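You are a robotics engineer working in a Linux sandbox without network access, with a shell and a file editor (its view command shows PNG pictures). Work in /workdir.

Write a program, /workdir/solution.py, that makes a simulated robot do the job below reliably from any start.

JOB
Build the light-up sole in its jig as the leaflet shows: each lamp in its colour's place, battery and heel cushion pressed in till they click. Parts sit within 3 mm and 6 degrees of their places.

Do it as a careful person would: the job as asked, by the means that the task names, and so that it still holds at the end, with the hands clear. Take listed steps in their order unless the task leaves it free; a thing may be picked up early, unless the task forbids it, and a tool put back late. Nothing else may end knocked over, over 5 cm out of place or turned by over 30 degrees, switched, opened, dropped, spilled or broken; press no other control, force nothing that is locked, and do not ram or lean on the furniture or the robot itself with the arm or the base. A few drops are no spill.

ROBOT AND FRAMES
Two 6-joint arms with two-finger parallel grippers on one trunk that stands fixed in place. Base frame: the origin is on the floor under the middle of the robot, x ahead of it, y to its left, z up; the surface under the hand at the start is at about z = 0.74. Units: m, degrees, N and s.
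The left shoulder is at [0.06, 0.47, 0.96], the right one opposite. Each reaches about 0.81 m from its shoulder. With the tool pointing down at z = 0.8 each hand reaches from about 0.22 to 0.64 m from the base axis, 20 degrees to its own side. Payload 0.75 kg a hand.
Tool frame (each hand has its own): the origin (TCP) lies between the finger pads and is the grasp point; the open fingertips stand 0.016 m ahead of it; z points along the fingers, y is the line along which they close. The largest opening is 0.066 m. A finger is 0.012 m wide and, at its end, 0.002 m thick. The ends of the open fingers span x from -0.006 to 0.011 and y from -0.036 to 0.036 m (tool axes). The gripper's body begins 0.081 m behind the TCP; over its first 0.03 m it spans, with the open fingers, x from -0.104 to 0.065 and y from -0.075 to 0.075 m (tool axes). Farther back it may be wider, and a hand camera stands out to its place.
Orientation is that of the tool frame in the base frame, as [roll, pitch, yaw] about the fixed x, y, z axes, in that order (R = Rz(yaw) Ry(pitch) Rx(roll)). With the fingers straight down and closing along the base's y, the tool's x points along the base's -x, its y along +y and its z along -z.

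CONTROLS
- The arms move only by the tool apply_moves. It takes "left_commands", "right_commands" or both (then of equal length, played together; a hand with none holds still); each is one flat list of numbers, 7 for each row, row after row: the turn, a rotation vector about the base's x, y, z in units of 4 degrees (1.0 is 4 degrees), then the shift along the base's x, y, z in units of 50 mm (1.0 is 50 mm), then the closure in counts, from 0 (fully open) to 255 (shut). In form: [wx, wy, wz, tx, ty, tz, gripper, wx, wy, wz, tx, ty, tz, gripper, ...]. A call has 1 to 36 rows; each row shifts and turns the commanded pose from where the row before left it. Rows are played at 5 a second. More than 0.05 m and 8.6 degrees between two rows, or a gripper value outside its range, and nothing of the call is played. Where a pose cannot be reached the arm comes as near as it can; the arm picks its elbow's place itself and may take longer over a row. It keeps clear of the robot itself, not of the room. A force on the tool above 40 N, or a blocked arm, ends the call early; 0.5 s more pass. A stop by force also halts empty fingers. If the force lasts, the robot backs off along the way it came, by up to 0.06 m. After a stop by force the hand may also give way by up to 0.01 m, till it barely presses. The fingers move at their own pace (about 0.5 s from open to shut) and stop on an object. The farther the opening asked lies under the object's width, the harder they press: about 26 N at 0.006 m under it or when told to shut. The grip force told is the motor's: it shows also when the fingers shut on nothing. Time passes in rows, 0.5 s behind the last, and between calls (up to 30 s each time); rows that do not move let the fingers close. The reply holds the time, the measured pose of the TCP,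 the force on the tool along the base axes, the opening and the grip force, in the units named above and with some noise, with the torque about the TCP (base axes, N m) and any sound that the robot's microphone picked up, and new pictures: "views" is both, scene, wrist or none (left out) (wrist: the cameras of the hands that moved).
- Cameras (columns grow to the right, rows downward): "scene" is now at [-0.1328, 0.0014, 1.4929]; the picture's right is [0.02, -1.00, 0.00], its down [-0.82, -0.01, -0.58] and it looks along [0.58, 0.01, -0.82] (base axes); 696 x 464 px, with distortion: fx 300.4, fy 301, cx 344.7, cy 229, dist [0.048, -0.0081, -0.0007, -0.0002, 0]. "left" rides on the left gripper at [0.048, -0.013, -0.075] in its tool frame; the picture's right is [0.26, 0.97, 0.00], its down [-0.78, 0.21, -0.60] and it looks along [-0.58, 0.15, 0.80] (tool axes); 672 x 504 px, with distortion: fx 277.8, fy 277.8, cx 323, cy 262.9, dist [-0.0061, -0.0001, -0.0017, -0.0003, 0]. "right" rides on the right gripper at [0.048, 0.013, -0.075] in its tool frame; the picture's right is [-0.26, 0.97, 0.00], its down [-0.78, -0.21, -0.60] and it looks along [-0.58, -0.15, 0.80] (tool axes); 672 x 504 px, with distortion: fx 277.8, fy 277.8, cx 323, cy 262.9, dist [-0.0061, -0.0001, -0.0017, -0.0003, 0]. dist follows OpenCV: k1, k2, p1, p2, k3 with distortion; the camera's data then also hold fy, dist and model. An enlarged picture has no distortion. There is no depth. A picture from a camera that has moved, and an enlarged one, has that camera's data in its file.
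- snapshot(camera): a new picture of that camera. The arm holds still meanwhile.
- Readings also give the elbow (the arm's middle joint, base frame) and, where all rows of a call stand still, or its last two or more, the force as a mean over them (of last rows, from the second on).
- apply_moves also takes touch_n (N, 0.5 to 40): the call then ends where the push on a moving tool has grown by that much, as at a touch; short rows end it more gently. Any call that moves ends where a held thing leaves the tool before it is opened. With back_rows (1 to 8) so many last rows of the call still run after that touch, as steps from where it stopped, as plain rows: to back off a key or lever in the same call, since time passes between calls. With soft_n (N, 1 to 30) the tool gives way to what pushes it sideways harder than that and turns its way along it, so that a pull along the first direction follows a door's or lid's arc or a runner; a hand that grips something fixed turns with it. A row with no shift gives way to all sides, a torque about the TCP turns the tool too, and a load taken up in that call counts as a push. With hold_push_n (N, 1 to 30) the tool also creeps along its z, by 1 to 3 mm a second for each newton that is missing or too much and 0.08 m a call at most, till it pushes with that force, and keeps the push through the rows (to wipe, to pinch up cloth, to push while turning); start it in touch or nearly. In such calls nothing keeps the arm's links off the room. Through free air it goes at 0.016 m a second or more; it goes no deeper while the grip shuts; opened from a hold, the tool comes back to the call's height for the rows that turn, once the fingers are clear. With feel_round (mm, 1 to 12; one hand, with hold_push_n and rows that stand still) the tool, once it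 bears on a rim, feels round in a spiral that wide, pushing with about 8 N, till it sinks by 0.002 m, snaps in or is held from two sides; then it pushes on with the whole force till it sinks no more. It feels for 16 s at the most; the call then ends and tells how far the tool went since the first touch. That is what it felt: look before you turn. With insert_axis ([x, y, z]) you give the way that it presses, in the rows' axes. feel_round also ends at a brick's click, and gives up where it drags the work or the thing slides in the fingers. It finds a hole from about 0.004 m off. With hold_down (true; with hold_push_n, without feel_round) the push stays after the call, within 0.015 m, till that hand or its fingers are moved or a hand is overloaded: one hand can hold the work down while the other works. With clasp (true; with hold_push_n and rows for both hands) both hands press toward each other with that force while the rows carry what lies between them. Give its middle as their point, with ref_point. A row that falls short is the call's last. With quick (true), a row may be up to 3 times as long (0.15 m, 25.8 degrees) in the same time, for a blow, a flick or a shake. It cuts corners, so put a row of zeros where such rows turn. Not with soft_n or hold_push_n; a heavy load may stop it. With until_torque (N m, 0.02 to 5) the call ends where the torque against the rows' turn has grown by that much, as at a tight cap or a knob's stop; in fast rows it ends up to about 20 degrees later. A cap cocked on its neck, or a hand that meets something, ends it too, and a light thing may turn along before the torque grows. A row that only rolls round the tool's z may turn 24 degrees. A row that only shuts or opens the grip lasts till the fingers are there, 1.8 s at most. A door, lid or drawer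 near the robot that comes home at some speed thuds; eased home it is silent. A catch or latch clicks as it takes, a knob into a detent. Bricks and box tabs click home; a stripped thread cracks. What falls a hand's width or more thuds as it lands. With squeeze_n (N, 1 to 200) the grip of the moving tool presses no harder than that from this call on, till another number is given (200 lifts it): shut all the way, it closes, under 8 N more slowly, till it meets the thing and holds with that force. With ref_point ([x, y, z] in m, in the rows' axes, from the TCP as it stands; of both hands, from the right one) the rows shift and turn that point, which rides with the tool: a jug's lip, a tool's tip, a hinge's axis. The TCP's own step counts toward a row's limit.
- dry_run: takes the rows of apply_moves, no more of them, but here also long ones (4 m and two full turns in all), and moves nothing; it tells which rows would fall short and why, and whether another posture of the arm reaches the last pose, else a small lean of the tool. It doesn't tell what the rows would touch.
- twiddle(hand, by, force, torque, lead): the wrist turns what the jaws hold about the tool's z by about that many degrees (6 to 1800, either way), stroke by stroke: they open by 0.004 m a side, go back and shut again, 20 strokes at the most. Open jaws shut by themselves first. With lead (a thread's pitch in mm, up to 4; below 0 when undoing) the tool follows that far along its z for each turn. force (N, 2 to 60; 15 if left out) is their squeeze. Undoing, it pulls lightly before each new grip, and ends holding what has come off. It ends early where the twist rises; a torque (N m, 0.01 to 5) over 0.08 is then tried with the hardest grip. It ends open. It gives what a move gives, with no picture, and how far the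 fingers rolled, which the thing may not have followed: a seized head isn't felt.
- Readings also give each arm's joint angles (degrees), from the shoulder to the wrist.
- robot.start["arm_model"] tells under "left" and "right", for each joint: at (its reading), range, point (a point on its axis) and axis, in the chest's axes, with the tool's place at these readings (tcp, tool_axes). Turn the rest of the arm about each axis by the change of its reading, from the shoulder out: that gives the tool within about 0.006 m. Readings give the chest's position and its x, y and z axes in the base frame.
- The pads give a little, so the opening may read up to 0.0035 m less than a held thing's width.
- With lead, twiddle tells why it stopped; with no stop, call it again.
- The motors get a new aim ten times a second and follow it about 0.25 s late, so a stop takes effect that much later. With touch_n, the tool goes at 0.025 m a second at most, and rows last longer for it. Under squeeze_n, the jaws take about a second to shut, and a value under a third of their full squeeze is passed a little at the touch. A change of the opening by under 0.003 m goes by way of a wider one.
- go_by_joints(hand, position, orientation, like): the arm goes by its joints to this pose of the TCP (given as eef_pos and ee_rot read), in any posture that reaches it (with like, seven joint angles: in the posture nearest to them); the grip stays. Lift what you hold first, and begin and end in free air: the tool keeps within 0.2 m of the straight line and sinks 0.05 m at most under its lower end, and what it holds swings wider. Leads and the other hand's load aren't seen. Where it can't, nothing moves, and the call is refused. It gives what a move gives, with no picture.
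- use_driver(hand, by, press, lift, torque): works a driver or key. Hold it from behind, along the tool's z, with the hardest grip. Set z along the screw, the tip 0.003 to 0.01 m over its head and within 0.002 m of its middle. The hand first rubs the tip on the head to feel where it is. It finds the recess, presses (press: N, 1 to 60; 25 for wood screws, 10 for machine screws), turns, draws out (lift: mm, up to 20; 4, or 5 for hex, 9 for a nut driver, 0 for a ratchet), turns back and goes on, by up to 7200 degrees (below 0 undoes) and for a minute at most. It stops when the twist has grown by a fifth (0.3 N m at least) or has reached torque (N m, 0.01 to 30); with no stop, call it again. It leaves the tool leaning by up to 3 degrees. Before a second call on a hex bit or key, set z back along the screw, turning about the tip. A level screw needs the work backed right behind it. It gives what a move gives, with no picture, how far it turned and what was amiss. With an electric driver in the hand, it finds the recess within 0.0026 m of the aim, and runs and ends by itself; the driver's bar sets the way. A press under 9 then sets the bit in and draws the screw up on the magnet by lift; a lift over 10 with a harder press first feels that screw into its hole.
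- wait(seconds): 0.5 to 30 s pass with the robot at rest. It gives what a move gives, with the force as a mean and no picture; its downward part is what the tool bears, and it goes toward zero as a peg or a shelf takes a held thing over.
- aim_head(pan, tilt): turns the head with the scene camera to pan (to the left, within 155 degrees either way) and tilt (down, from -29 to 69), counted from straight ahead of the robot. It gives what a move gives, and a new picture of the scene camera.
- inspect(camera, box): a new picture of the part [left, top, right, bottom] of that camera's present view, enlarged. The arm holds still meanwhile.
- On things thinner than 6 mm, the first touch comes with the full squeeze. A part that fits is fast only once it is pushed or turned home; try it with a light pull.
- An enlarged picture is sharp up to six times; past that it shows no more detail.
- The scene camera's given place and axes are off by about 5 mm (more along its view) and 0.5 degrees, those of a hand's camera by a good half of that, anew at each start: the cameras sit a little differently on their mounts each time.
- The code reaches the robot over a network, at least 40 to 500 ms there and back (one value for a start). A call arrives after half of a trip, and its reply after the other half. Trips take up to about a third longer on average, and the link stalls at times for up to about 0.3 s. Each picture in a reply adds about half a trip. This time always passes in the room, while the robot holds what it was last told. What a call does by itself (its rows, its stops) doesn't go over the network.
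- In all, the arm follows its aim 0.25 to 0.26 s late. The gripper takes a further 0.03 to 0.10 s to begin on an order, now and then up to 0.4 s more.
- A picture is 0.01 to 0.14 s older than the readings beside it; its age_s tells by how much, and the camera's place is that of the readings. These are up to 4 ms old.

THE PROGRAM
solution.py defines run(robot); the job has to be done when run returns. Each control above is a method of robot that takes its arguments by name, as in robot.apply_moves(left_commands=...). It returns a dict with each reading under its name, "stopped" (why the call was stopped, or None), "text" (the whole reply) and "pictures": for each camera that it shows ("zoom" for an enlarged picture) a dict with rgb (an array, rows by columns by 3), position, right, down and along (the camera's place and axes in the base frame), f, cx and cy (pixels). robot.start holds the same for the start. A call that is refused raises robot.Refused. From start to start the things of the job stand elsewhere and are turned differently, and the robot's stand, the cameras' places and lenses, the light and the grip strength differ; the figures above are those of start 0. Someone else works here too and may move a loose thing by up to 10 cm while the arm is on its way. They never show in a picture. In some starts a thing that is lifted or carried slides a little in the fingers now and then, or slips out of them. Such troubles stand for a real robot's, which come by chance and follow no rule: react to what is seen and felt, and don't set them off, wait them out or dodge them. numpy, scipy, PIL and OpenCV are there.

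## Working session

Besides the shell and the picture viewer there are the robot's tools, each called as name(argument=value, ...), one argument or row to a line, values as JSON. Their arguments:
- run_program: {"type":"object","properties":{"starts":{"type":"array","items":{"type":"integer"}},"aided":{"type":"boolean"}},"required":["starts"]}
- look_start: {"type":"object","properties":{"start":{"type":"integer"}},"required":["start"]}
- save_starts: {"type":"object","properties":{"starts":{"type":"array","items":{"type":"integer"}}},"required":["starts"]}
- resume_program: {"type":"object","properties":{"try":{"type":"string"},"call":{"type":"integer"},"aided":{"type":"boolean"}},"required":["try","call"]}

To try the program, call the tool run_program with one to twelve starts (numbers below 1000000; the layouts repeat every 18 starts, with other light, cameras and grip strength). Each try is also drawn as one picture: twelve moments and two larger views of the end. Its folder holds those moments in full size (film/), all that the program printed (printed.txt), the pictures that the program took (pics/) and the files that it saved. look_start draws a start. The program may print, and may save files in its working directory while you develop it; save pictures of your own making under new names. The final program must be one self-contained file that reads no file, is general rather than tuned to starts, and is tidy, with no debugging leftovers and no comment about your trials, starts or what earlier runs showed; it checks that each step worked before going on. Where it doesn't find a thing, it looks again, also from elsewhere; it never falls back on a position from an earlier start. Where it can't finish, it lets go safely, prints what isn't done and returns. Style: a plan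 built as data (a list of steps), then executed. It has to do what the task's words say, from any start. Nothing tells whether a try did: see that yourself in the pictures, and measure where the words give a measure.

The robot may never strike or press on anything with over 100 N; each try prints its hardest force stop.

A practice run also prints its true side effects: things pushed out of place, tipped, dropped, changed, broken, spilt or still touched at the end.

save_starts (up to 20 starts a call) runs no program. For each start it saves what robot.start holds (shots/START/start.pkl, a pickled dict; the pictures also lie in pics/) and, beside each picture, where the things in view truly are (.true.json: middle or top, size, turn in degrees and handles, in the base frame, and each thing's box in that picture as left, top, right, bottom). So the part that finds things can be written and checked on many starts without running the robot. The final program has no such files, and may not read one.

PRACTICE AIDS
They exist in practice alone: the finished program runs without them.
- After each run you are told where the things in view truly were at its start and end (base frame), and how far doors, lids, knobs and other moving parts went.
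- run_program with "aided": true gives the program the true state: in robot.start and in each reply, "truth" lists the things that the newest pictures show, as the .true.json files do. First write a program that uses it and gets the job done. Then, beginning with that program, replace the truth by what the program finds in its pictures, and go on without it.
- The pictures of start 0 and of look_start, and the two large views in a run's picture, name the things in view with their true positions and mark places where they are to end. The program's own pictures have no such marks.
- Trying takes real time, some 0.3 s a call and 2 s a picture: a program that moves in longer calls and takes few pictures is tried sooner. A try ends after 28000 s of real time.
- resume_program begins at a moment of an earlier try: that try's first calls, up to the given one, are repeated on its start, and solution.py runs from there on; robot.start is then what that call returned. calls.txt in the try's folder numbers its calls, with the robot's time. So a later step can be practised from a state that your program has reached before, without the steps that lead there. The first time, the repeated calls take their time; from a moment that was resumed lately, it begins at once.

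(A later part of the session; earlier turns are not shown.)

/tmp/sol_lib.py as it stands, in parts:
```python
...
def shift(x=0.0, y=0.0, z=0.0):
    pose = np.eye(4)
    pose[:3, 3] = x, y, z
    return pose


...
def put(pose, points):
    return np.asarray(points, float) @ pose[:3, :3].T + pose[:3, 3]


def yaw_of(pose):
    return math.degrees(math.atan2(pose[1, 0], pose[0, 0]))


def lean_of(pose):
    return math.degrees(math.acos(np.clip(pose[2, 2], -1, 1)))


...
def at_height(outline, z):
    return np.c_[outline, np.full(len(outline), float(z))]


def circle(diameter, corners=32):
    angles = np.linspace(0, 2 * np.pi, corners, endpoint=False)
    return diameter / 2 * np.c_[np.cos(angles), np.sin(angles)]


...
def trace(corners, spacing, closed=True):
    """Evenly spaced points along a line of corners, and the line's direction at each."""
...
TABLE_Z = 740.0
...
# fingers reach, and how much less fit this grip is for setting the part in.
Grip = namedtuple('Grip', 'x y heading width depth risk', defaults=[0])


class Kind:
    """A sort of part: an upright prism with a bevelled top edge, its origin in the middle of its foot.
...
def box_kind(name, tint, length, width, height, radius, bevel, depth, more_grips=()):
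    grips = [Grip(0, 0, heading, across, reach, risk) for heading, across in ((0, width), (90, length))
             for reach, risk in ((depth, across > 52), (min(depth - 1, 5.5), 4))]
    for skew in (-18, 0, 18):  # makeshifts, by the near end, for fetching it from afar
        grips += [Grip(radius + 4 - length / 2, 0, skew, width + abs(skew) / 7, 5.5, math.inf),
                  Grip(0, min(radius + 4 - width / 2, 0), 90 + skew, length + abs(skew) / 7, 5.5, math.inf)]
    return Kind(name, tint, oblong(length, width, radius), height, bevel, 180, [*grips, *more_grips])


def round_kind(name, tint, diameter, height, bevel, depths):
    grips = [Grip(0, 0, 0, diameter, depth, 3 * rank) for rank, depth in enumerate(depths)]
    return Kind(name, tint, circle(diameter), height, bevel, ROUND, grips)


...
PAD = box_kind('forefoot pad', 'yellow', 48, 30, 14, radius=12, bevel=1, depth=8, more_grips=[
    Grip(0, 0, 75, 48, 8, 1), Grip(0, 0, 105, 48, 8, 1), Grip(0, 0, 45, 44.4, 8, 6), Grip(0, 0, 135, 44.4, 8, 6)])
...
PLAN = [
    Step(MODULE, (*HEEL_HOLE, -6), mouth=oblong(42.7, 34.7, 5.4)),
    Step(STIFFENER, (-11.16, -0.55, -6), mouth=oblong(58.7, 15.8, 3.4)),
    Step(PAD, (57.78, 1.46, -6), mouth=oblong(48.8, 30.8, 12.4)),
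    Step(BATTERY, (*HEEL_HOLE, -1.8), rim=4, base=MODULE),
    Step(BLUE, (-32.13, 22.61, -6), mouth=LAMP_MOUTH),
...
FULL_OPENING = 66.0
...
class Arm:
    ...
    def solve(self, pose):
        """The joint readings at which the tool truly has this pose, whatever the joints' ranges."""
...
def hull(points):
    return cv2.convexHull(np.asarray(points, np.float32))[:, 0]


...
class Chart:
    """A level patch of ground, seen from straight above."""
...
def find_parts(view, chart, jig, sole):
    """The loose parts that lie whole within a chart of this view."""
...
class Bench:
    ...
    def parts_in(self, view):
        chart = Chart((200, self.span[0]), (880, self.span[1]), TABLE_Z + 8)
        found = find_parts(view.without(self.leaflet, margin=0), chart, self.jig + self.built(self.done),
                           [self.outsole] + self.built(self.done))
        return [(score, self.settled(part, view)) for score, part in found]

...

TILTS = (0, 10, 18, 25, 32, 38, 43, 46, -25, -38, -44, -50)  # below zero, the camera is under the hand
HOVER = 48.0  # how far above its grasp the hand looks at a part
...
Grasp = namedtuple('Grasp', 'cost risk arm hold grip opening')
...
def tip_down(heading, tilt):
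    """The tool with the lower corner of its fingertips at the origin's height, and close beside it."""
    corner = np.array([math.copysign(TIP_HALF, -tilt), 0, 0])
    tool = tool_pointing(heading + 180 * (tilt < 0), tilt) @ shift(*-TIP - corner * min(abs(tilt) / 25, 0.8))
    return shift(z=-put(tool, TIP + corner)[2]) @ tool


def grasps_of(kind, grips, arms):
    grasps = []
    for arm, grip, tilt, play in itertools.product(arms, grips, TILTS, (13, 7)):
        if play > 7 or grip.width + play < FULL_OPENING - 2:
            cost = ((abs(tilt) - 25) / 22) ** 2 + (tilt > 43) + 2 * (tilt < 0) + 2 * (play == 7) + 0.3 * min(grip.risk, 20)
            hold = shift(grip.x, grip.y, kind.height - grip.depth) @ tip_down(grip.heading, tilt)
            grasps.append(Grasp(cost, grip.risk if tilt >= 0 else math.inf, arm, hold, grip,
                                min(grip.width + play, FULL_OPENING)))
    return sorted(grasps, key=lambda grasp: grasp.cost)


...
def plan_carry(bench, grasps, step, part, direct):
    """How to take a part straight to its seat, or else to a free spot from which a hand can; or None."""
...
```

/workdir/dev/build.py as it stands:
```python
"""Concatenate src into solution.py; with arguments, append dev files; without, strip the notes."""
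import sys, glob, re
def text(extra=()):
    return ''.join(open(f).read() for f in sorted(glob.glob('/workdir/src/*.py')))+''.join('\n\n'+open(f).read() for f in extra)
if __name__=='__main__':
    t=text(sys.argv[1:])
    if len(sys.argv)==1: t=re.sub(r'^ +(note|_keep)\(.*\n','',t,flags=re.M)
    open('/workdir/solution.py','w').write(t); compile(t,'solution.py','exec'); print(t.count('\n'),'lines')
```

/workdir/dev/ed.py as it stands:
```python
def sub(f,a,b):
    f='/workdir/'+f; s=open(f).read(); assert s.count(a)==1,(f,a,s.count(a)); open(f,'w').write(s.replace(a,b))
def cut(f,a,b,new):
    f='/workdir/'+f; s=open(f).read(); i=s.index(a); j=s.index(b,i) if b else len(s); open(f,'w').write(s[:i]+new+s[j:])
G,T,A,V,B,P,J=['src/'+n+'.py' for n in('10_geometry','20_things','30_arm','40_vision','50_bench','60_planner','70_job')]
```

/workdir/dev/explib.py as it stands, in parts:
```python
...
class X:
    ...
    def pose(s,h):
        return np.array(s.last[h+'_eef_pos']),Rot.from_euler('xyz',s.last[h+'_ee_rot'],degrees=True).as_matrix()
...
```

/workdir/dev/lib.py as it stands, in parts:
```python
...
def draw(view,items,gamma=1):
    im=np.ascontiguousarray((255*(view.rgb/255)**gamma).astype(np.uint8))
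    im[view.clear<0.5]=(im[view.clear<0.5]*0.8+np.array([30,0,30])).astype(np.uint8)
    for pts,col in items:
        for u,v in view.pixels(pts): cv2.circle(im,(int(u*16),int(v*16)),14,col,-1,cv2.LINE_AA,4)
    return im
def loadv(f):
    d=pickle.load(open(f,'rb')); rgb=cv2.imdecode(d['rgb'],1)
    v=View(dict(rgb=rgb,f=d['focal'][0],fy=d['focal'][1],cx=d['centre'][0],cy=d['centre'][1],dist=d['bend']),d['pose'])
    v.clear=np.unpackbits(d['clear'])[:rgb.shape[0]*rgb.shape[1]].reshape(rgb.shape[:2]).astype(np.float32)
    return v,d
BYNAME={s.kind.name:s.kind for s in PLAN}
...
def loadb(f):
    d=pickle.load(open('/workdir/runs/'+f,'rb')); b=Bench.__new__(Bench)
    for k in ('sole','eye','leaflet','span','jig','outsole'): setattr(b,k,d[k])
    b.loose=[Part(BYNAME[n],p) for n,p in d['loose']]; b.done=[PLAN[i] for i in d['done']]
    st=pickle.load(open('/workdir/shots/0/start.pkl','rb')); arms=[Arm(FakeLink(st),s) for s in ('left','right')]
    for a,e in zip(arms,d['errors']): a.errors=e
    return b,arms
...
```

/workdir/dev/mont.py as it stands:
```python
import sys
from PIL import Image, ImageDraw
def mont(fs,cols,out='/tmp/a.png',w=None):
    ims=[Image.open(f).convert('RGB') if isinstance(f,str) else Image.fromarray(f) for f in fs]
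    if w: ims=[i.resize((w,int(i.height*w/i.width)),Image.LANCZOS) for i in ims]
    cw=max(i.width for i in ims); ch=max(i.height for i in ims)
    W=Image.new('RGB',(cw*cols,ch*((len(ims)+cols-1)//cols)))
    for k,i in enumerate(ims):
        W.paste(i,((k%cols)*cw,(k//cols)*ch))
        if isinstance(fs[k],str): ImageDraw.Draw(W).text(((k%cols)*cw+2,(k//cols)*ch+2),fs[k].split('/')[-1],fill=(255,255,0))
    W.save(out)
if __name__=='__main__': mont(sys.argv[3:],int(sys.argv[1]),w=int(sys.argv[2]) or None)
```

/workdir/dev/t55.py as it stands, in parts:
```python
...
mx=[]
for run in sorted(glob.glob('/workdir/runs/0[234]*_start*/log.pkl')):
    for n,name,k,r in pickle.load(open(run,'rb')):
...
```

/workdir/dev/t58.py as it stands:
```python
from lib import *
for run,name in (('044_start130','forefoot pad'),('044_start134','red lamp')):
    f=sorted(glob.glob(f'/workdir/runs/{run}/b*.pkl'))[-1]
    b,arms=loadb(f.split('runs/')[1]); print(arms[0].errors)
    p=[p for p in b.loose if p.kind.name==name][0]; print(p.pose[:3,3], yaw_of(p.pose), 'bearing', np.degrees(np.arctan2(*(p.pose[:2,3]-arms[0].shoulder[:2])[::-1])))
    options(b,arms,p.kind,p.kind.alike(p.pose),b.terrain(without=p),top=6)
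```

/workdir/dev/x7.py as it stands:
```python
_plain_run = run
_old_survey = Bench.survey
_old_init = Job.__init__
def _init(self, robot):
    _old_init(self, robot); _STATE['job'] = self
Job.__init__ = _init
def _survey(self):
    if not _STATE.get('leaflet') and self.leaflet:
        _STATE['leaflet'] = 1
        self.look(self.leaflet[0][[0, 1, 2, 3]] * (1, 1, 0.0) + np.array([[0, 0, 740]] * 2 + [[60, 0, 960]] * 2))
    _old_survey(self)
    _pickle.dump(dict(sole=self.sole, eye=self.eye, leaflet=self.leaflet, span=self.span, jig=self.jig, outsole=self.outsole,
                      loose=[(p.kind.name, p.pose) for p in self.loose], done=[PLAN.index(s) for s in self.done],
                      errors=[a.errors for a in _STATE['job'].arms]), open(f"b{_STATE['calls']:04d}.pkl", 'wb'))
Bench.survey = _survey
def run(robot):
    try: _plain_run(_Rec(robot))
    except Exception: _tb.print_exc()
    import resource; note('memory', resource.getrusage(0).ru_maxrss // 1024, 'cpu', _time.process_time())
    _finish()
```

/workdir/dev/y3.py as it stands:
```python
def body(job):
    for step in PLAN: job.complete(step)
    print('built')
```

```bash
cd /workdir/dev; python3 - <<'E'
from ed import *
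sub(T,"""Grip = namedtuple('Grip', 'x y heading width depth risk', defaults=[0])
""","""Grip = namedtuple('Grip', 'x y heading width depth risk', defaults=[0])
MAKESHIFT = 20  # the risk of a grip by the near end, which serves only to fetch a part from afar
""")
cut(T,"    for skew in (-18, 0, 18):  # makeshifts","    return Kind(name, tint, oblong","""    for bite, risk in ((radius + 4, MAKESHIFT), (0.75 * radius + 1, 2 * MAKESHIFT)):
        for skew in (-18, 0, 18):
            grips += [Grip(bite - length / 2, 0, skew, width + abs(skew) / 7, 5.5, risk),
                      Grip(0, min(bite - width / 2, 0), 90 + skew, length + abs(skew) / 7, 5.5, risk)]
""")
sub(T,"""for rank, depth in enumerate(depths)]
""","""for rank, depth in enumerate(depths)]
    grips.append(Grip(-diameter / 6, 0, 0, diameter, depths[-1], 2 * MAKESHIFT))
""")
sub(P,"TILTS = (0, 10, 18, 25, 32, 38, 43, 46, -25, -38, -44, -50)","TILTS = (0, 10, 18, 25, 32, 38, 43, 46, 50, -25, -38, -44, -50, -54)")
cut(P,"            cost = ((abs(tilt) - 25)","    return sorted(grasps","""            cost = ((abs(tilt) - 25) / 22) ** 2 + (tilt > 43) + 2 * (tilt < 0) + 2 * (play == 7) + 0.3 * grip.risk
            risk = grip.risk if 0 <= tilt <= 46 and grip.risk < MAKESHIFT else math.inf
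            hold = shift(grip.x, grip.y, kind.height - grip.depth) @ tip_down(grip.heading, tilt)
            grasps.append(Grasp(cost, risk, arm, hold, grip, min(grip.width + play, FULL_OPENING)))
""")
E
python3 t58.py; cat > t59.py <<'E'
from lib import *
f=sorted(glob.glob(f'/workdir/runs/044_start130/b*.pkl'))[-1]
b,arms=loadb(f.split('runs/')[1]); p=[p for p in b.loose if p.kind is PAD][0]
t=time.time(); c=plan_carry(b,grasps_of(PAD,PAD.grips,arms),PLAN[2],p,True); print(time.time()-t)
print(c.cost,c.grasp.grip,180-lean_of(c.grasp.hold),c.grasp.arm.solve(c.start@c.grasp.hold),c.end[:3,3],c.grasp.arm.solve(c.end@c.grasp.hold))
E
python3 t59.py
```

```text
[-0.45 -0.02 -0.17  1.34  0.98  0.32 -1.46 11.32 -0.99  2.48  0.85  2.12  0.02  0.07  0.02]
[800.18 320.85 740.  ] 167.25048212747086 bearing -11.392512172661567
0.21 left 54 inf (0, 30.0, 5.5) -13 [12.49 69.71 45.17  1.6  10.36 -3.62] 99.0 8.5
0.21 left 54 inf (0, 30.0, 5.5) -13 [12.49 69.71 45.17  1.6  10.36 -3.62] 99.0 8.5
1.86 left 50 inf (0, 30.0, 5.5) -13 [12.5  71.36 39.33  0.27 18.53 -2.29] 99.0 8.5
1.86 left 50 inf (0, 30.0, 5.5) -13 [12.5  71.36 39.33  0.27 18.53 -2.29] 99.0 8.5
2.17 left 54 inf (0, 30.0, 5.5) -13 [12.5  71.67 41.05  1.11 12.51 -3.12] 99.0 8.5
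2.17 left 54 inf (0, 30.0, 5.5) -13 [12.5  71.67 41.05  1.11 12.51 -3.12] 99.0 8.5
[ 0.25 -0.11 -0.26 -0.79 -1.29 -2.75 -8.87 -0.82 -2.23 -0.72 -2.05  1.15 -0.1   0.12  0.09]
[667.6  25.6 740. ] 1.4743337213533816e-06 bearing -36.18164786737209
8.29 left 50 inf (0, 14, 5.5) -40 [34.33 77.4  26.69 10.06 28.   -9.04] 0.1 9.5
8.29 left 50 inf (0, 14, 5.5) -40 [34.33 77.4  26.69 10.06 28.   -9.04] 0.1 9.5
8.62 left 50 inf (0, 14, 5.5) -30 [ 37.05  77.73  26.02 -11.42  28.68  18.33] 0.1 9.5
8.62 left 50 inf (0, 14, 5.5) -30 [ 37.05  77.73  26.02 -11.42  28.68  18.33] 0.1 9.5
9.72 right 25 inf (0, 14, 5.5) -20 [  44.41   79.22   12.32  -21.01   78.56 -112.39] 33.0 9.5
9.72 right 25 inf (0, 14, 5.5) -20 [  44.41   79.22   12.32  -21.01   78.56 -112.39] 33.0 9.5
0.53403639793396
25.252149356347505 Grip(x=-14.0, y=0, heading=0, width=30.0, depth=5.5, risk=40) 54.0 [12.49 69.71 45.17  1.6  10.36 -3.62] [435. -90. 740.] [  46.25   61.37   63.01   72.8    34.92 -100.74]
```

```bash
cd /workdir/dev; ls ../runs/044_start130/b*.pkl | head -8; python3 mk_mid.py 044_start130 152 y3.py; wc -l ../solution.py
```

```text
../runs/044_start130/b0011.pkl
../runs/044_start130/b0048.pkl
../runs/044_start130/b0051.pkl
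../runs/044_start130/b0076.pkl
../runs/044_start130/b0079.pkl
../runs/044_start130/b0100.pkl
../runs/044_start130/b0131.pkl
../runs/044_start130/b0134.pkl
1749 ../solution.py
```

resume_program(
  try="044_start130",
  call=152,
)

```text
start 130: the program ran to its end; ended at 596 s after 153 calls; force stops 0; side effects: none; picture: runs/045_start130/film.png
truly, at the start (base frame, m): flasher module middle [0.599, 0.237, 0.745], turned 151.0 degrees; sole stiffener middle [0.362, 0.019, 0.747], turned -1.0 degrees; forefoot pad middle [0.707, 0.287, 0.747], turned 167.0 degrees; lamp capsule middle [0.448, -0.037, 0.747], turned 180.0 degrees; lamp capsule middle [0.39, -0.361, 0.747], turned -168.0 degrees; lamp capsule middle [0.33, -0.024, 0.747], turned 52.0 degrees; lamp capsule middle [0.433, -0.002, 0.747], turned 65.0 degrees; lamp capsule middle [0.454, -0.19, 0.747], turned 142.0 degrees; lamp capsule middle [0.379, -0.214, 0.747], turned -40.0 degrees; midsole middle [0.532, -0.341, 0.748], turned -84.0 degrees; flasher battery middle [0.398, 0.262, 0.745], turned -99.0 degrees; heel cushion middle [0.473, 0.243, 0.745], turned -49.0 degrees; outsole middle [0.555, -0.02, 0.755], turned -90.0 degrees
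truly, at the end (base frame, m): flasher module middle [0.555, 0.051, 0.761], turned 90.0 degrees; sole stiffener middle [0.554, -0.01, 0.763], turned 90.0 degrees; forefoot pad middle [0.891, 0.271, 0.747], turned 99.0 degrees; lamp capsule middle [0.448, -0.037, 0.747], turned 180.0 degrees; lamp capsule middle [0.39, -0.361, 0.747], turned -168.0 degrees; lamp capsule middle [0.33, -0.024, 0.747], turned 52.0 degrees; lamp capsule middle [0.433, -0.002, 0.747], turned 65.0 degrees; lamp capsule middle [0.454, -0.19, 0.747], turned 142.0 degrees; lamp capsule middle [0.379, -0.214, 0.747], turned -40.0 degrees; midsole middle [0.532, -0.341, 0.748], turned -84.0 degrees; flasher battery middle [0.398, 0.262, 0.745], turned -99.0 degrees; heel cushion middle [0.473, 0.243, 0.745], turned -49.0 degrees
Looking again: the jaws missed the forefoot pad.
Looking again: no forefoot pad is to be seen within reach.
Looking again: no forefoot pad is to be seen within reach.
Looking again: no forefoot pad is to be seen within reach.
Looking again: no forefoot pad is to be seen within reach.
Looking again: no forefoot pad is to be seen within reach.
Looking again: no forefoot pad is to be seen within reach.
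Looking again: no forefoot pad is to be seen within reach.
Traceback (most recent call last):
  File "solution.py", line 1726, in run
    try: _plain_run(_Rec(robot))
         ~~~~~~~~~~^^^^^^^^^^^^^
  File "solution.py", line 1749, in _plain_run
    body(job)
    ~~~~^^^^^
  File "solution.py", line 1733, in body
    for step in PLAN: job.complete(step)
                      ~~~~~~~~~~~~^^^^^^
  File "solution.py", line 1613, in complete
    self.advance()
    ~~~~~~~~~~~~^^
  File "solution.py", line 1642, in advance
    raise Setback(f'the {step.kind.name} is not in its place after {ATTEMPTS} attempts')
<run_path>.Setback: the forefoot pad is not in its place after 8 attempts
```

```bash
cd /workdir/runs/045_start130; head -40 notes.txt; ls v*left*; sed -n 1,3p calls.txt; grep -n "" calls.txt | sed -n '150,180p'
```

```text
[7] rise flasher module 1.0 -0.82 0.3 0.38
[7] rise stiffener 0.97 -0.64 -0.33 0.13
[7] rise forefoot pad 0.35 2.29 8.52 3.46
[7] PLAN forefoot pad left False 25.24 30.0 tilt 54.0 5.5 43.0 [800.16 320.84 740.  ] [12.5  69.7  45.18  1.42 10.35 -3.41] [  46.25   61.37   63.01   72.8    34.92 -100.74]
[9] loose forefoot pad 1.0 160 [ 1.55 -0.12 -1.38 -0.06  0.62  0.87] [0.54 0.32 0.09]
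[11]     sink 10.5 [-1.95 -0.03  7.76  0.13  0.74 -0.05] [ 0.07  0.54  0.36  0.03  0.8  -0.02]
[12]     sink 3 [-2.07  0.26  0.41  0.09  0.79 -0.15] [ 0.12  0.41  0.73  0.91  0.61 -0.94]
[13] grip forefoot pad 30.0 0.2 22.8
[14] SETBACK the jaws missed the forefoot pad
[20] rise flasher module 1.0 -0.82 0.32 0.38
[20] rise stiffener 0.97 -0.64 -0.33 0.13
[20] rise forefoot pad 0.35 2.31 8.52 3.45
[20] newcomer forefoot pad 0.35
[36] SETBACK no forefoot pad is to be seen within reach
[39] rise flasher module 1.0 -0.81 0.28 0.37
[39] rise stiffener 0.97 -0.64 -0.33 0.13
[39] rise forefoot pad 0.34 2.28 8.45 3.43
[39] newcomer forefoot pad 0.35
[55] SETBACK no forefoot pad is to be seen within reach
[58] rise flasher module 1.0 -0.83 0.3 0.38
[58] rise stiffener 0.97 -0.63 -0.33 0.13
[58] rise forefoot pad 0.35 2.27 8.55 3.48
[58] newcomer forefoot pad 0.35
[74] SETBACK no forefoot pad is to be seen within reach
[77] rise flasher module 1.0 -0.83 0.29 0.37
[77] rise stiffener 0.97 -0.63 -0.34 0.13
[77] rise forefoot pad 0.34 2.32 8.54 3.44
[77] newcomer forefoot pad 0.35
[93] SETBACK no forefoot pad is to be seen within reach
[96] rise flasher module 1.0 -0.81 0.27 0.35
[96] rise stiffener 0.97 -0.64 -0.33 0.13
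[96] rise forefoot pad 0.36 2.25 8.63 3.51
[96] newcomer forefoot pad 0.35
[112] SETBACK no forefoot pad is to be seen within reach
[115] rise flasher module 1.0 -0.82 0.3 0.37
[115] rise stiffener 0.97 -0.65 -0.33 0.14
[115] rise forefoot pad 0.37 2.29 8.6 3.5
[115] newcomer forefoot pad 0.35
[131] SETBACK no forefoot pad is to be seen within reach
[134] rise flasher module 1.0 -0.8 0.29 0.37
v0009_left.pkl
v0022_left.pkl
v0024_left.pkl
v0026_left.pkl
v0041_left.pkl
v0043_left.pkl
v0045_left.pkl
v0060_left.pkl
v0062_left.pkl
v0064_left.pkl
v0079_left.pkl
v0081_left.pkl
v0083_left.pkl
v0098_left.pkl
v0100_left.pkl
v0102_left.pkl
v0117_left.pkl
v0119_left.pkl
v0121_left.pkl
v0136_left.pkl
v0138_left.pkl
v0140_left.pkl
1 6.3 s apply_moves
2 7.3 s go_by_joints
3 12.2 s apply_moves
150:150 301.7 s inspect
151:151 302.2 s inspect
152:152 302.6 s inspect
153:153 302.9 s snapshot
154:154 303.2 s snapshot
155:155 303.5 s snapshot
156:156 304.0 s inspect
157:157 304.3 s inspect
158:158 304.8 s inspect
159:159 305.3 s inspect
160:160 313.0 s apply_moves
161:161 313.2 s inspect
162:162 315.1 s apply_moves
163:163 316.0 s apply_moves
164:164 317.3 s apply_moves
165:165 318.8 s apply_moves
166:166 320.3 s apply_moves
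167:167 322.2 s apply_moves
168:168 328.9 s apply_moves
169:169 329.9 s go_by_joints
170:170 330.1 s inspect
171:171 330.6 s inspect
172:172 331.0 s inspect
173:173 337.7 s apply_moves
174:174 337.9 s snapshot
175:175 341.1 s apply_moves
176:176 341.3 s snapshot
177:177 344.5 s apply_moves
178:178 344.7 s snapshot
179:179 348.6 s apply_moves
180:180 349.5 s go_by_joints
```

```bash
cd /workdir; ls shots | head -70 | tr '\n' ' '; ls shots/0 shots/0/pics; python3 - <<'E'
import json,glob
f=glob.glob('/workdir/shots/0/pics/*scene*.true.json')[0]
d=json.load(open(f)); print(type(d)); print(json.dumps(d)[:900])
E
cd runs; grep -l "moved\|no longer\|jaws missed\|within reach" 0{25,26,27,28,29,30,31,32,44}_*/printed.txt | wc -l; ls 044_start130 | grep -v pkl
```

```text
0 1 10 11 12 13 14 15 16 17 2 3 4 5 6 7 8 9 900000 900001 900002 900003 900004 900005 900006 900007 900008 900009 900010 900011 900012 900013 900014 900015 900016 900017 900018 900019 900020 900021 900022 900023 900024 900025 900026 900027 900028 900029 900030 900031 900032 900033 900034 900035 900036 900037 900038 900039 shots/0:
pics
start.pkl

shots/0/pics:
000_left.json
000_left.png
000_left.true.json
000_right.json
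000_right.png
000_right.true.json
000_scene.json
000_scene.png
000_scene.true.json
<class 'dict'>
{"time_s": 0.0, "things": [{"name": "flasher module", "centre": [0.403, 0.099, 0.745], "size": [0.042, 0.034, 0.01], "yaw": 72.0, "tilt": 0, "foot_top_z": [0.74, 0.75], "box": [309, 216, 326, 230]}, {"name": "sole stiffener", "centre": [0.588, 0.345, 0.747], "size": [0.058, 0.015, 0.014], "yaw": 167.0, "tilt": 0, "foot_top_z": [0.74, 0.754], "box": [242, 169, 255, 185]}, {"name": "forefoot pad", "centre": [0.655, 0.228, 0.747], "size": [0.048, 0.03, 0.014], "yaw": -148.0, "tilt": 0, "foot_top_z": [0.74, 0.754], "box": [280, 157, 291, 169]}, {"name": "lamp capsule", "centre": [0.352, -0.193, 0.747], "size": [0.014, 0.014, 0.015], "yaw": 78.0, "tilt": 0, "foot_top_z": [0.74, 0.755], "box": [414, 235, 419, 242]}, {"name": "lamp capsule", "centre": [0.499, 0.051, 0.747], "size": [0.014, 0.014, 0.015], "yaw": 55.0, "tilt": 0, "foot_top_z": [0.74, 0.755], "box": [333, 195, 337, 201]}, {"name":
30
calls.txt
film
film.png
notes.txt
pics
printed.txt
solution.py
```

```bash
cd /workdir/dev; cat > t60.py <<'E'
from lib import *
# moves seen in the runs: jumps of loose parts between surveys that the robot did not carry
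rng=np.random.default_rng(0)
S=np.array([[60,470],[60,-470]])
def dist(p): return np.min(norm(np.asarray(p)[...,None,:]-S,axis=-1),axis=-1)
D={}
for s in range(18):
    th=json.load(open(f'/workdir/shots/{s}/pics/000_scene.true.json'))['things']
    for t in th:
        if t['name'] in('outsole',) or 'centre' not in t: continue
        D.setdefault(t['name'],[]).append(np.array(t['centre'][:2])*1000)
for k,v in D.items():
    v=np.array(v); a=rng.uniform(0,2*np.pi,(4000,len(v))); r=rng.uniform(50,100,a.shape)
    d=dist(v+np.stack([r*np.cos(a),r*np.sin(a)],-1))
    print(f'{k:16}',len(v),'max start',dist(v).max().round(), [round(100*(d>t).mean(),1) for t in (737,741,745,749,753,757,761,766,775)])
E
python3 t60.py; cd ../runs; for f in 0{25,26,27,28,29,30,31,32,44}_*/notes.txt; do awk -v f=${f%/*} '/ PLAN /{n++} /SETBACK.*(moved|no longer|jaws missed)/{print f, n, $3,$4,$5,$6,$7}' $f; done
```

```text
flasher module   18 max start 688.0 [np.float64(2.0), np.float64(1.7), np.float64(1.4), np.float64(1.2), np.float64(0.9), np.float64(0.8), np.float64(0.6), np.float64(0.4), np.float64(0.2)]
sole stiffener   18 max start 676.0 [np.float64(1.0), np.float64(0.8), np.float64(0.7), np.float64(0.6), np.float64(0.4), np.float64(0.3), np.float64(0.2), np.float64(0.1), np.float64(0.0)]
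forefoot pad     18 max start 700.0 [np.float64(4.9), np.float64(4.3), np.float64(3.6), np.float64(3.0), np.float64(2.4), np.float64(1.8), np.float64(1.4), np.float64(1.0), np.float64(0.5)]
lamp capsule     106 max start 724.0 [np.float64(3.6), np.float64(3.3), np.float64(3.0), np.float64(2.6), np.float64(2.3), np.float64(2.0), np.float64(1.7), np.float64(1.4), np.float64(0.9)]
midsole          18 max start 709.0 [np.float64(6.3), np.float64(5.6), np.float64(4.9), np.float64(4.3), np.float64(3.7), np.float64(3.1), np.float64(2.6), np.float64(2.1), np.float64(1.2)]
flasher battery  18 max start 601.0 [np.float64(0.0), np.float64(0.0), np.float64(0.0), np.float64(0.0), np.float64(0.0), np.float64(0.0), np.float64(0.0), np.float64(0.0), np.float64(0.0)]
heel cushion     18 max start 718.0 [np.float64(2.6), np.float64(2.4), np.float64(2.2), np.float64(2.1), np.float64(1.9), np.float64(1.8), np.float64(1.7), np.float64(1.5), np.float64(1.1)]
leaflet          1 max start 807.0 [np.float64(89.8), np.float64(87.5), np.float64(84.6), np.float64(81.8), np.float64(79.1), np.float64(75.6), np.float64(72.9), np.float64(70.0), np.float64(65.8)]
025_start23 6 the forefoot pad is no
025_start25 2 the stiffener is no longer
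025_start37 1 the flasher module is no
025_start45 1 the flasher module is no
025_start47 15 the jaws missed the heel
026_start25 1 the flasher module is no
026_start40 5 the battery is no longer
026_start41 1 the jaws missed the flasher
026_start53 3 the forefoot pad is no
026_start54 5 the battery is no longer
027_start56 4 the battery is no longer
027_start57 3 the forefoot pad is no
027_start59 9 the battery is no longer
027_start61 3 the forefoot pad is no
027_start63 1 the flasher module is no
028_start67 2 the stiffener is no longer
028_start69 2 the stiffener has been moved
028_start69 3 the stiffener has been moved
028_start69 4 the stiffener has been moved
028_start69 5 the stiffener has been moved
028_start69 6 the stiffener has been moved
028_start75 9 the jaws missed the green
029_start84 3 the forefoot pad is no
029_start87 3 the forefoot pad is no
030_start100 11 the green lamp is no
030_start100 12 the green lamp is no
030_start100 13 the green lamp is no
030_start100 14 the green lamp is no
030_start94 9 the jaws missed the green
030_start95 10 the red lamp is no
031_start106 1 the jaws missed the flasher
031_start109 9 the jaws missed the red
044_start127 1 the flasher module is no
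044_start130 4 the jaws missed the forefoot
044_start132 4 the forefoot pad is no
044_start134 7 the red lamp is no
044_start136 3 the stiffener is no longer
```

```bash
cd /workdir; rm -r src; cp -r /tmp/src_v7 src; cd runs; awk '/PLAN green|SETBACK|loose green|newcomer|stray/' 030_start100/notes.txt | cut -c1-220; echo; awk '/PLAN stiff|SETBACK|loose stiff|newcomer|stray/' 028_start69/notes.txt | cut -c1-220 | head -30
```

```text
[273] PLAN green lamp right True 1.26 14 tilt 18.0 9.5 27 [462.4   -5.97 740.  ] [  54.6    56.73   57.82  -16.35   49.4  -140.29] [  38.48   58.55   50.53  -16.58   55.53 -137.46]
[275] loose green lamp 1.0 44 [-0.13  0.   -0.49  0.   -0.01 -0.  ] [-0.3  -1.53 -0.  ]
[331] PLAN green lamp right True 0.95 14 tilt 25.0 9.5 27 [ 315.39 -338.33  740.  ] [ 48.99  21.21 136.27 -49.62  33.77 -41.74] [ 50.06  61.61  46.26 -29.98  67.56 -92.92]
[333] SETBACK the green lamp is no longer where it was
[338] PLAN green lamp right True 1.54 14 tilt 18.0 9.5 27 [ 315.4  -338.32  740.  ] [ 44.06  19.01 136.87 -40.81  28.9  -54.31] [ 47.73  62.38  42.81 -22.14  69.82 -98.66]
[340] SETBACK the green lamp is no longer where it was
[345] PLAN green lamp right True 2.07 14 tilt 32.0 9.5 27 [ 315.38 -338.34  740.  ] [ 52.48  25.75 131.06 -47.41  43.66 -31.86] [ 52.33  61.69  48.62 -37.94  66.62 -86.91]
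[347] SETBACK the green lamp is no longer where it was
[352] PLAN green lamp right True 2.82 14 tilt 38.0 9.5 27 [ 315.4  -338.31  740.  ] [ 55.66  28.87 129.12 -49.89  48.95 -26.96] [ 54.16  62.37  49.85 -44.69  66.81 -81.85]
[354] SETBACK the green lamp is no longer where it was
[359] PLAN green lamp right True 3.44 14 tilt 10.0 9.5 27 [ 315.4  -338.32  740.  ] [ 38.3   18.2  135.47 -24.19  27.59 -65.13] [  44.88   61.98   42.22  -13.12   69.97 -114.23]
[361] loose green lamp 1.0 43 [-0.01  0.04 -0.11  0.04  0.    0.  ] [ 0.5  -0.81  0.  ]

[87] newcomer stiffener 0.35
[102] PLAN stiffener left True 3.59 15 tilt 43.0 8 28 [458.1  410.88 740.  ] [ -9.46  33.9  121.08  77.49  41.32  36.72] [10.51 50.23 78.   50.03 58.06 65.82]
[104] loose stiffener 0.99 134 [ 0.04 -0.17 -0.56 -0.02  0.05  0.  ] [ 5.22 -5.44 20.3 ]
[104] SETBACK the stiffener has been moved
[109] newcomer stiffener 0.35
[123] PLAN stiffener left True 1.3 15 tilt 25.0 8 28 [459.1  413.22 740.  ] [ -1.51  29.77 116.52  44.51  31.25  75.07] [16.66 47.82 74.28 26.95 55.49 87.32]
[125] loose stiffener 1.0 139 [-0.01 -0.07 -0.49 -0.04 -0.02 -0.01] [ 4.22 -7.75 20.29]
[125] SETBACK the stiffener has been moved
[130] newcomer stiffener 0.35
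[144] PLAN stiffener left True 3.93 15 tilt 18.0 8 28 [458.75 412.29 740.  ] [ 16.32  39.95  92.17 -17.26  62.3  -38.03] [ 31.88  60.99  45.7  -18.43  83.68 -57.56]
[146] loose stiffener 1.0 139 [ 0.14 -0.08 -0.63  0.06  0.06  0.  ] [ 4.99 -6.73 20.2 ]
[146] SETBACK the stiffener has been moved
[151] newcomer stiffener 0.35
[165] PLAN stiffener left True 2.44 15 tilt 32.0 8 28 [458.06 411.36 740.  ] [ -4.54  30.66 118.97  60.23  33.37  57.58] [14.15 48.25 76.24 36.27 55.41 78.64]
[167] loose stiffener 1.0 139 [ 0.08 -0.19 -0.74 -0.02  0.02 -0.01] [ 5.34 -6.12 20.25]
[167] SETBACK the stiffener has been moved
[172] newcomer stiffener 0.35
[186] PLAN stiffener left True 3.24 15 tilt 10.0 8 28 [458.11 411.84 740.  ] [  5.43  30.14 110.43  11.68  35.39 111.1 ] [ 22.04  49.09  68.09   7.93  60.42 104.25]
[188] loose stiffener 1.0 139 [-0.01  0.   -0.33 -0.05 -0.06 -0.01] [ 4.92 -6.65 20.25]
[188] SETBACK the stiffener has been moved
[193] newcomer stiffener 0.35
[207] PLAN stiffener left True 3.29 58 tilt 25.0 8 66.0 [459.02 411.82 740.  ] [ 20.13  28.74 118.79 -53.44  27.07 -81.88] [  30.51   39.82   90.54  -27.3    30.49 -132.98]
[209] loose stiffener 1.0 139 [ 0.06 -0.09 -0.7   0.03  0.04 -0.01] [ 4.27 -6.07 14.26]
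[398] SETBACK the left arm was stopped in row 8 (left hand): the held thing left the tool; the commanded pose is now the measured one
[588] SETBACK the right arm was stopped in row 6 (right hand): the held thing left the tool; the commanded pose is now the measured one
```

```bash
cd /workdir/dev; ls ../runs/030_start100/v03[3-6]* ; ls ../runs/028_start69/[bv]01[0-3]*; cat > t61.py <<'E'
from lib import *
ims=[]
b,arms=loadb('030_start100/b0331.pkl')
for f in sorted(glob.glob('/workdir/runs/030_start100/v03[3-6]*right.pkl'))[:5]:
    v,d=loadv(f); pose=shift(315.4,-338.3,740); room=GREEN.radius+28
    chart = Chart(pose[:2, 3] - room - 15, pose[:2, 3] + room + 15, TABLE_Z + 8, step=0.5)
    r=find_parts(v,chart,b.jig,[b.outsole]); print(f[-18:],[(round(s,2),p.kind.name,p.pose[:2,3]) for s,p in r])
    ims.append(draw(v,[(put(p.pose,p.kind.corners),(255,255,0)) for s,p in r]))
for f in sorted(glob.glob('/workdir/runs/028_start69/v010*scene.pkl'))[:3]+sorted(glob.glob('/workdir/runs/028_start69/v0104*.pkl')):
    b,arms=loadb('028_start69/'+sorted(glob.glob('/workdir/runs/028_start69/b010*.pkl'))[0].split('/')[-1])
    v,d=loadv(f); r=b.parts_in(v); print(f[-18:],[(round(s,2),p.kind.name,p.pose[:2,3],round(yaw_of(p.pose))) for s,p in r if p.kind.tint=='grey'])
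    ims.append(draw(v,[(put(p.pose,p.kind.corners),(255,255,0)) for s,p in r]))
mont(ims)
E
python3 t61.py; cat mont.py
```

```text
../runs/030_start100/v0330_scene.pkl
../runs/030_start100/v0331_check.pkl
../runs/030_start100/v0331_scene.pkl
../runs/030_start100/v0333_right.pkl
../runs/030_start100/v0336_scene.pkl
../runs/030_start100/v0337_scene.pkl
../runs/030_start100/v0338_check.pkl
../runs/030_start100/v0338_scene.pkl
../runs/030_start100/v0340_right.pkl
../runs/030_start100/v0343_scene.pkl
../runs/030_start100/v0344_scene.pkl
../runs/030_start100/v0345_check.pkl
../runs/030_start100/v0345_scene.pkl
../runs/030_start100/v0347_right.pkl
../runs/030_start100/v0350_scene.pkl
../runs/030_start100/v0351_scene.pkl
../runs/030_start100/v0352_check.pkl
../runs/030_start100/v0352_scene.pkl
../runs/030_start100/v0354_right.pkl
../runs/030_start100/v0357_scene.pkl
../runs/030_start100/v0358_scene.pkl
../runs/030_start100/v0359_check.pkl
../runs/030_start100/v0359_scene.pkl
../runs/030_start100/v0361_right.pkl
../runs/028_start69/b0109.pkl
../runs/028_start69/b0130.pkl
../runs/028_start69/v0101_right.pkl
../runs/028_start69/v0104_left.pkl
../runs/028_start69/v0107_scene.pkl
../runs/028_start69/v0108_scene.pkl
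../runs/028_start69/v0109_check.pkl
../runs/028_start69/v0109_scene.pkl
../runs/028_start69/v0111_left.pkl
../runs/028_start69/v0113_left.pkl
../runs/028_start69/v0115_left.pkl
../runs/028_start69/v0118_right.pkl
../runs/028_start69/v0120_right.pkl
../runs/028_start69/v0122_right.pkl
../runs/028_start69/v0125_left.pkl
../runs/028_start69/v0128_scene.pkl
../runs/028_start69/v0129_scene.pkl
../runs/028_start69/v0130_check.pkl
../runs/028_start69/v0130_scene.pkl
../runs/028_start69/v0132_left.pkl
../runs/028_start69/v0134_left.pkl
../runs/028_start69/v0136_left.pkl
../runs/028_start69/v0139_right.pkl
00/v0333_right.pkl [(np.float64(0.89), 'green lamp', array([ 315.66, -338.97]))]
00/v0340_right.pkl [(np.float64(0.86), 'green lamp', array([ 315.71, -339.04]))]
00/v0347_right.pkl [(np.float64(0.96), 'green lamp', array([ 315.77, -338.87]))]
00/v0354_right.pkl [(np.float64(0.91), 'green lamp', array([ 315.56, -338.78]))]
00/v0361_right.pkl [(np.float64(0.88), 'green lamp', array([ 315.91, -339.17]))]
69/v0107_scene.pkl [(np.float64(0.93), 'midsole', array([ 669.05, -159.21]), 28)]
69/v0108_scene.pkl [(np.float64(0.86), 'battery', array([545.86, 534.65]), 95), (np.float64(0.85), 'stiffener', array([463.36, 404.97]), 140)]
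69/v0109_scene.pkl [(np.float64(0.66), 'stiffener', array([469.05, 399.79]), 140)]
t69/v0104_left.pkl [(np.float64(0.91), 'stiffener', array([463.31, 405.72]), 140)]
import sys
from PIL import Image, ImageDraw
def mont(fs,cols,out='/tmp/a.png',w=None):
    ims=[Image.open(f).convert('RGB') if isinstance(f,str) else Image.fromarray(f) for f in fs]
    if w: ims=[i.resize((w,int(i.height*w/i.width)),Image.LANCZOS) for i in ims]
    cw=max(i.width for i in ims); ch=max(i.height for i in ims)
    W=Image.new('RGB',(cw*cols,ch*((len(ims)+cols-1)//cols)))
    for k,i in enumerate(ims):
        W.paste(i,((k%cols)*cw,(k//cols)*ch))
        if isinstance(fs[k],str): ImageDraw.Draw(W).text(((k%cols)*cw+2,(k//cols)*ch+2),fs[k].split('/')[-1],fill=(255,255,0))
    W.save(out)
if __name__=='__main__': mont(sys.argv[3:],int(sys.argv[1]),w=int(sys.argv[2]) or None)Traceback (most recent call last):
  File "/workdir/dev/t61.py", line 13, in <module>
    mont(ims)
    ~~~~^^^^^
TypeError: mont() missing 1 required positional argument: 'cols'
```

```bash
cd /workdir/dev; cat > t62.py <<'E'
from lib import *
L={}
for run in sorted(glob.glob('/workdir/runs/0[234]*_start*')):
    s=int(run.split('start')[1]); f=sorted(glob.glob(run+'/b*.pkl'))
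    if not f or int(run.split('/')[-1][:3]) not in (29,30,31,32,44): continue
    d=pickle.load(open(f[0],'rb'))
    if len(d['loose'])==12: L[s%18]=d
pickle.dump(L,open('/tmp/layouts.pkl','wb'))
def polygap(a,b):
    pa,_=trace(a,2.0); return min(-cv2.pointPolygonTest(hull(b[:,:2]),tuple(map(float,p[:2])),True) for p in pa)
im=np.full((800,1500,3),255,np.uint8)
def px(p): return np.c_[750-p[:,1],1000-p[:,0]].astype(np.int32)
col={'flasher module':(0,128,0),'stiffener':(90,90,90),'forefoot pad':(200,180,0),'battery':(0,0,0),'heel cushion':(255,120,0),'midsole':(190,190,220),'red lamp':(255,0,0),'green lamp':(0,220,0),'blue lamp':(0,0,255)}
for s in sorted(L):
    d=L[s]; P=[(n,put(p,at_height(BYNAME[n].outline,0))) for n,p in d['loose']]
    g=sorted((round(polygap(a[1],b[1])),a[0][:4],b[0][:4]) for a,b in itertools.combinations(P,2))[:2]
    gj=min((round(polygap(a[1],j)),a[0][:4]) for a in P for j in d['jig'][:2])
    gl=min((round(polygap(a[1],j)),a[0][:4]) for a in P for j in d['leaflet']) if d['leaflet'] else None
    print(s,d['sole'][:2,3],round(yaw_of(d['sole'])),np.round(d['span']),[np.round(l[[0,1],:2]).ravel() for l in d['leaflet']],g,gj,gl)
    for n,p in P: cv2.polylines(im,[px(p)],True,col[n],1,cv2.LINE_AA)
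    cv2.polylines(im,[px(hull(d['outsole'][:,:2]))],True,(255,0,255),1,cv2.LINE_AA)
    for l in d['leaflet']: cv2.polylines(im,[px(l[[0,1]])],True,(0,200,200),1,cv2.LINE_AA)
for y in (-470,470): cv2.circle(im,(750-y,940),741,(0,0,0),1)
mont([im],1)
E
python3 t62.py
```

```text
0 [601.77  25.64] -90 [-556.  611.] [array([ 713., -165.,  710.,  271.])] [(34, 'heel', 'gree'), (35, 'blue', 'mids')] (32, 'batt') (33, 'fore')
1 [549.19  30.09] -90 [-553.  614.] [array([ 707., -198.,  704.,  235.])] [(41, 'blue', 'red '), (53, 'fore', 'flas')] (8, 'gree') (40, 'stif')
2 [548.81 121.85] -90 [-463.  707.] [array([ 728., -111.,  704.,  328.])] [(46, 'blue', 'red '), (46, 'gree', 'red ')] (14, 'batt') (111, 'mids')
3 [554.88  21.23] -90 [-562.  605.] [array([ 704., -129.,  722.,  304.])] [(24, 'gree', 'red '), (30, 'stif', 'batt')] (26, 'gree') (51, 'gree')
4 [550.78 -10.04] -90 [-595.  575.] [array([ 692., -228.,  656.,  211.])] [(24, 'blue', 'red '), (29, 'blue', 'stif')] (34, 'red ') (49, 'flas')
5 [546.8  -67.21] -90 [-652.  518.] [array([ 713., -225.,  716.,  211.])] [(33, 'blue', 'red '), (52, 'heel', 'red ')] (23, 'blue') (81, 'fore')
6 [552.3  136.56] -90 [-448.  722.] [array([725., -33., 728., 397.])] [(21, 'fore', 'batt'), (46, 'blue', 'red ')] (18, 'blue') (21, 'flas')
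7 [555.55  33.79] -90 [-550.  617.] [array([ 731., -171.,  728.,  259.])] [(24, 'blue', 'red '), (44, 'flas', 'batt')] (5, 'stif') (35, 'gree')
8 [552.71  29.86] -90 [-553.  614.] [array([701., -84., 695., 352.])] [(22, 'stif', 'flas'), (32, 'blue', 'red ')] (9, 'red ') (51, 'stif')
9 [562.5  123.73] -90 [-460.  707.] [array([ 746., -102.,  695.,  340.])] [(48, 'flas', 'batt'), (58, 'stif', 'batt')] (10, 'blue') (73, 'blue')
10 [550.65 -79.06] -90 [-664.  506.] [array([ 740., -252.,  710.,  190.])] [(50, 'stif', 'gree'), (51, 'blue', 'red ')] (14, 'batt') (56, 'mids')
11 [553.27 -30.75] -90 [-613.  554.] [array([ 707., -120.,  719.,  313.])] [(26, 'stif', 'red '), (35, 'gree', 'gree')] (27, 'red ') (33, 'fore')
12 [556.79 -20.39] -90 [-604.  563.] [array([ 734., -189.,  731.,  247.])] [(34, 'blue', 'red '), (36, 'gree', 'red ')] (21, 'red ') (79, 'red ')
13 [553.47 123.76] -90 [-460.  710.] [array([734., -57., 734., 376.])] [(35, 'red ', 'red '), (37, 'blue', 'red ')] (12, 'heel') (27, 'blue')
14 [562.99  30.09] -90 [-553.  614.] [array([ 743., -138.,  737.,  301.])] [(41, 'blue', 'gree'), (45, 'heel', 'fore')] (23, 'blue') (37, 'fore')
15 [545.34 236.76] -90 [-349.  821.] [array([713.,  48., 689., 487.])] [(28, 'blue', 'flas'), (45, 'red ', 'red ')] (13, 'stif') (34, 'gree')
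16 [547.4  138.13] -90 [-448.  722.] [array([731., -36., 716., 394.])] [(22, 'flas', 'red '), (45, 'blue', 'stif')] (10, 'flas') (30, 'fore')
17 [543.46 131.54] -90 [-451.  716.] [array([701.,  60., 683., 502.])] [(29, 'blue', 'red '), (34, 'heel', 'batt')] (9, 'flas') (33, 'flas')
```

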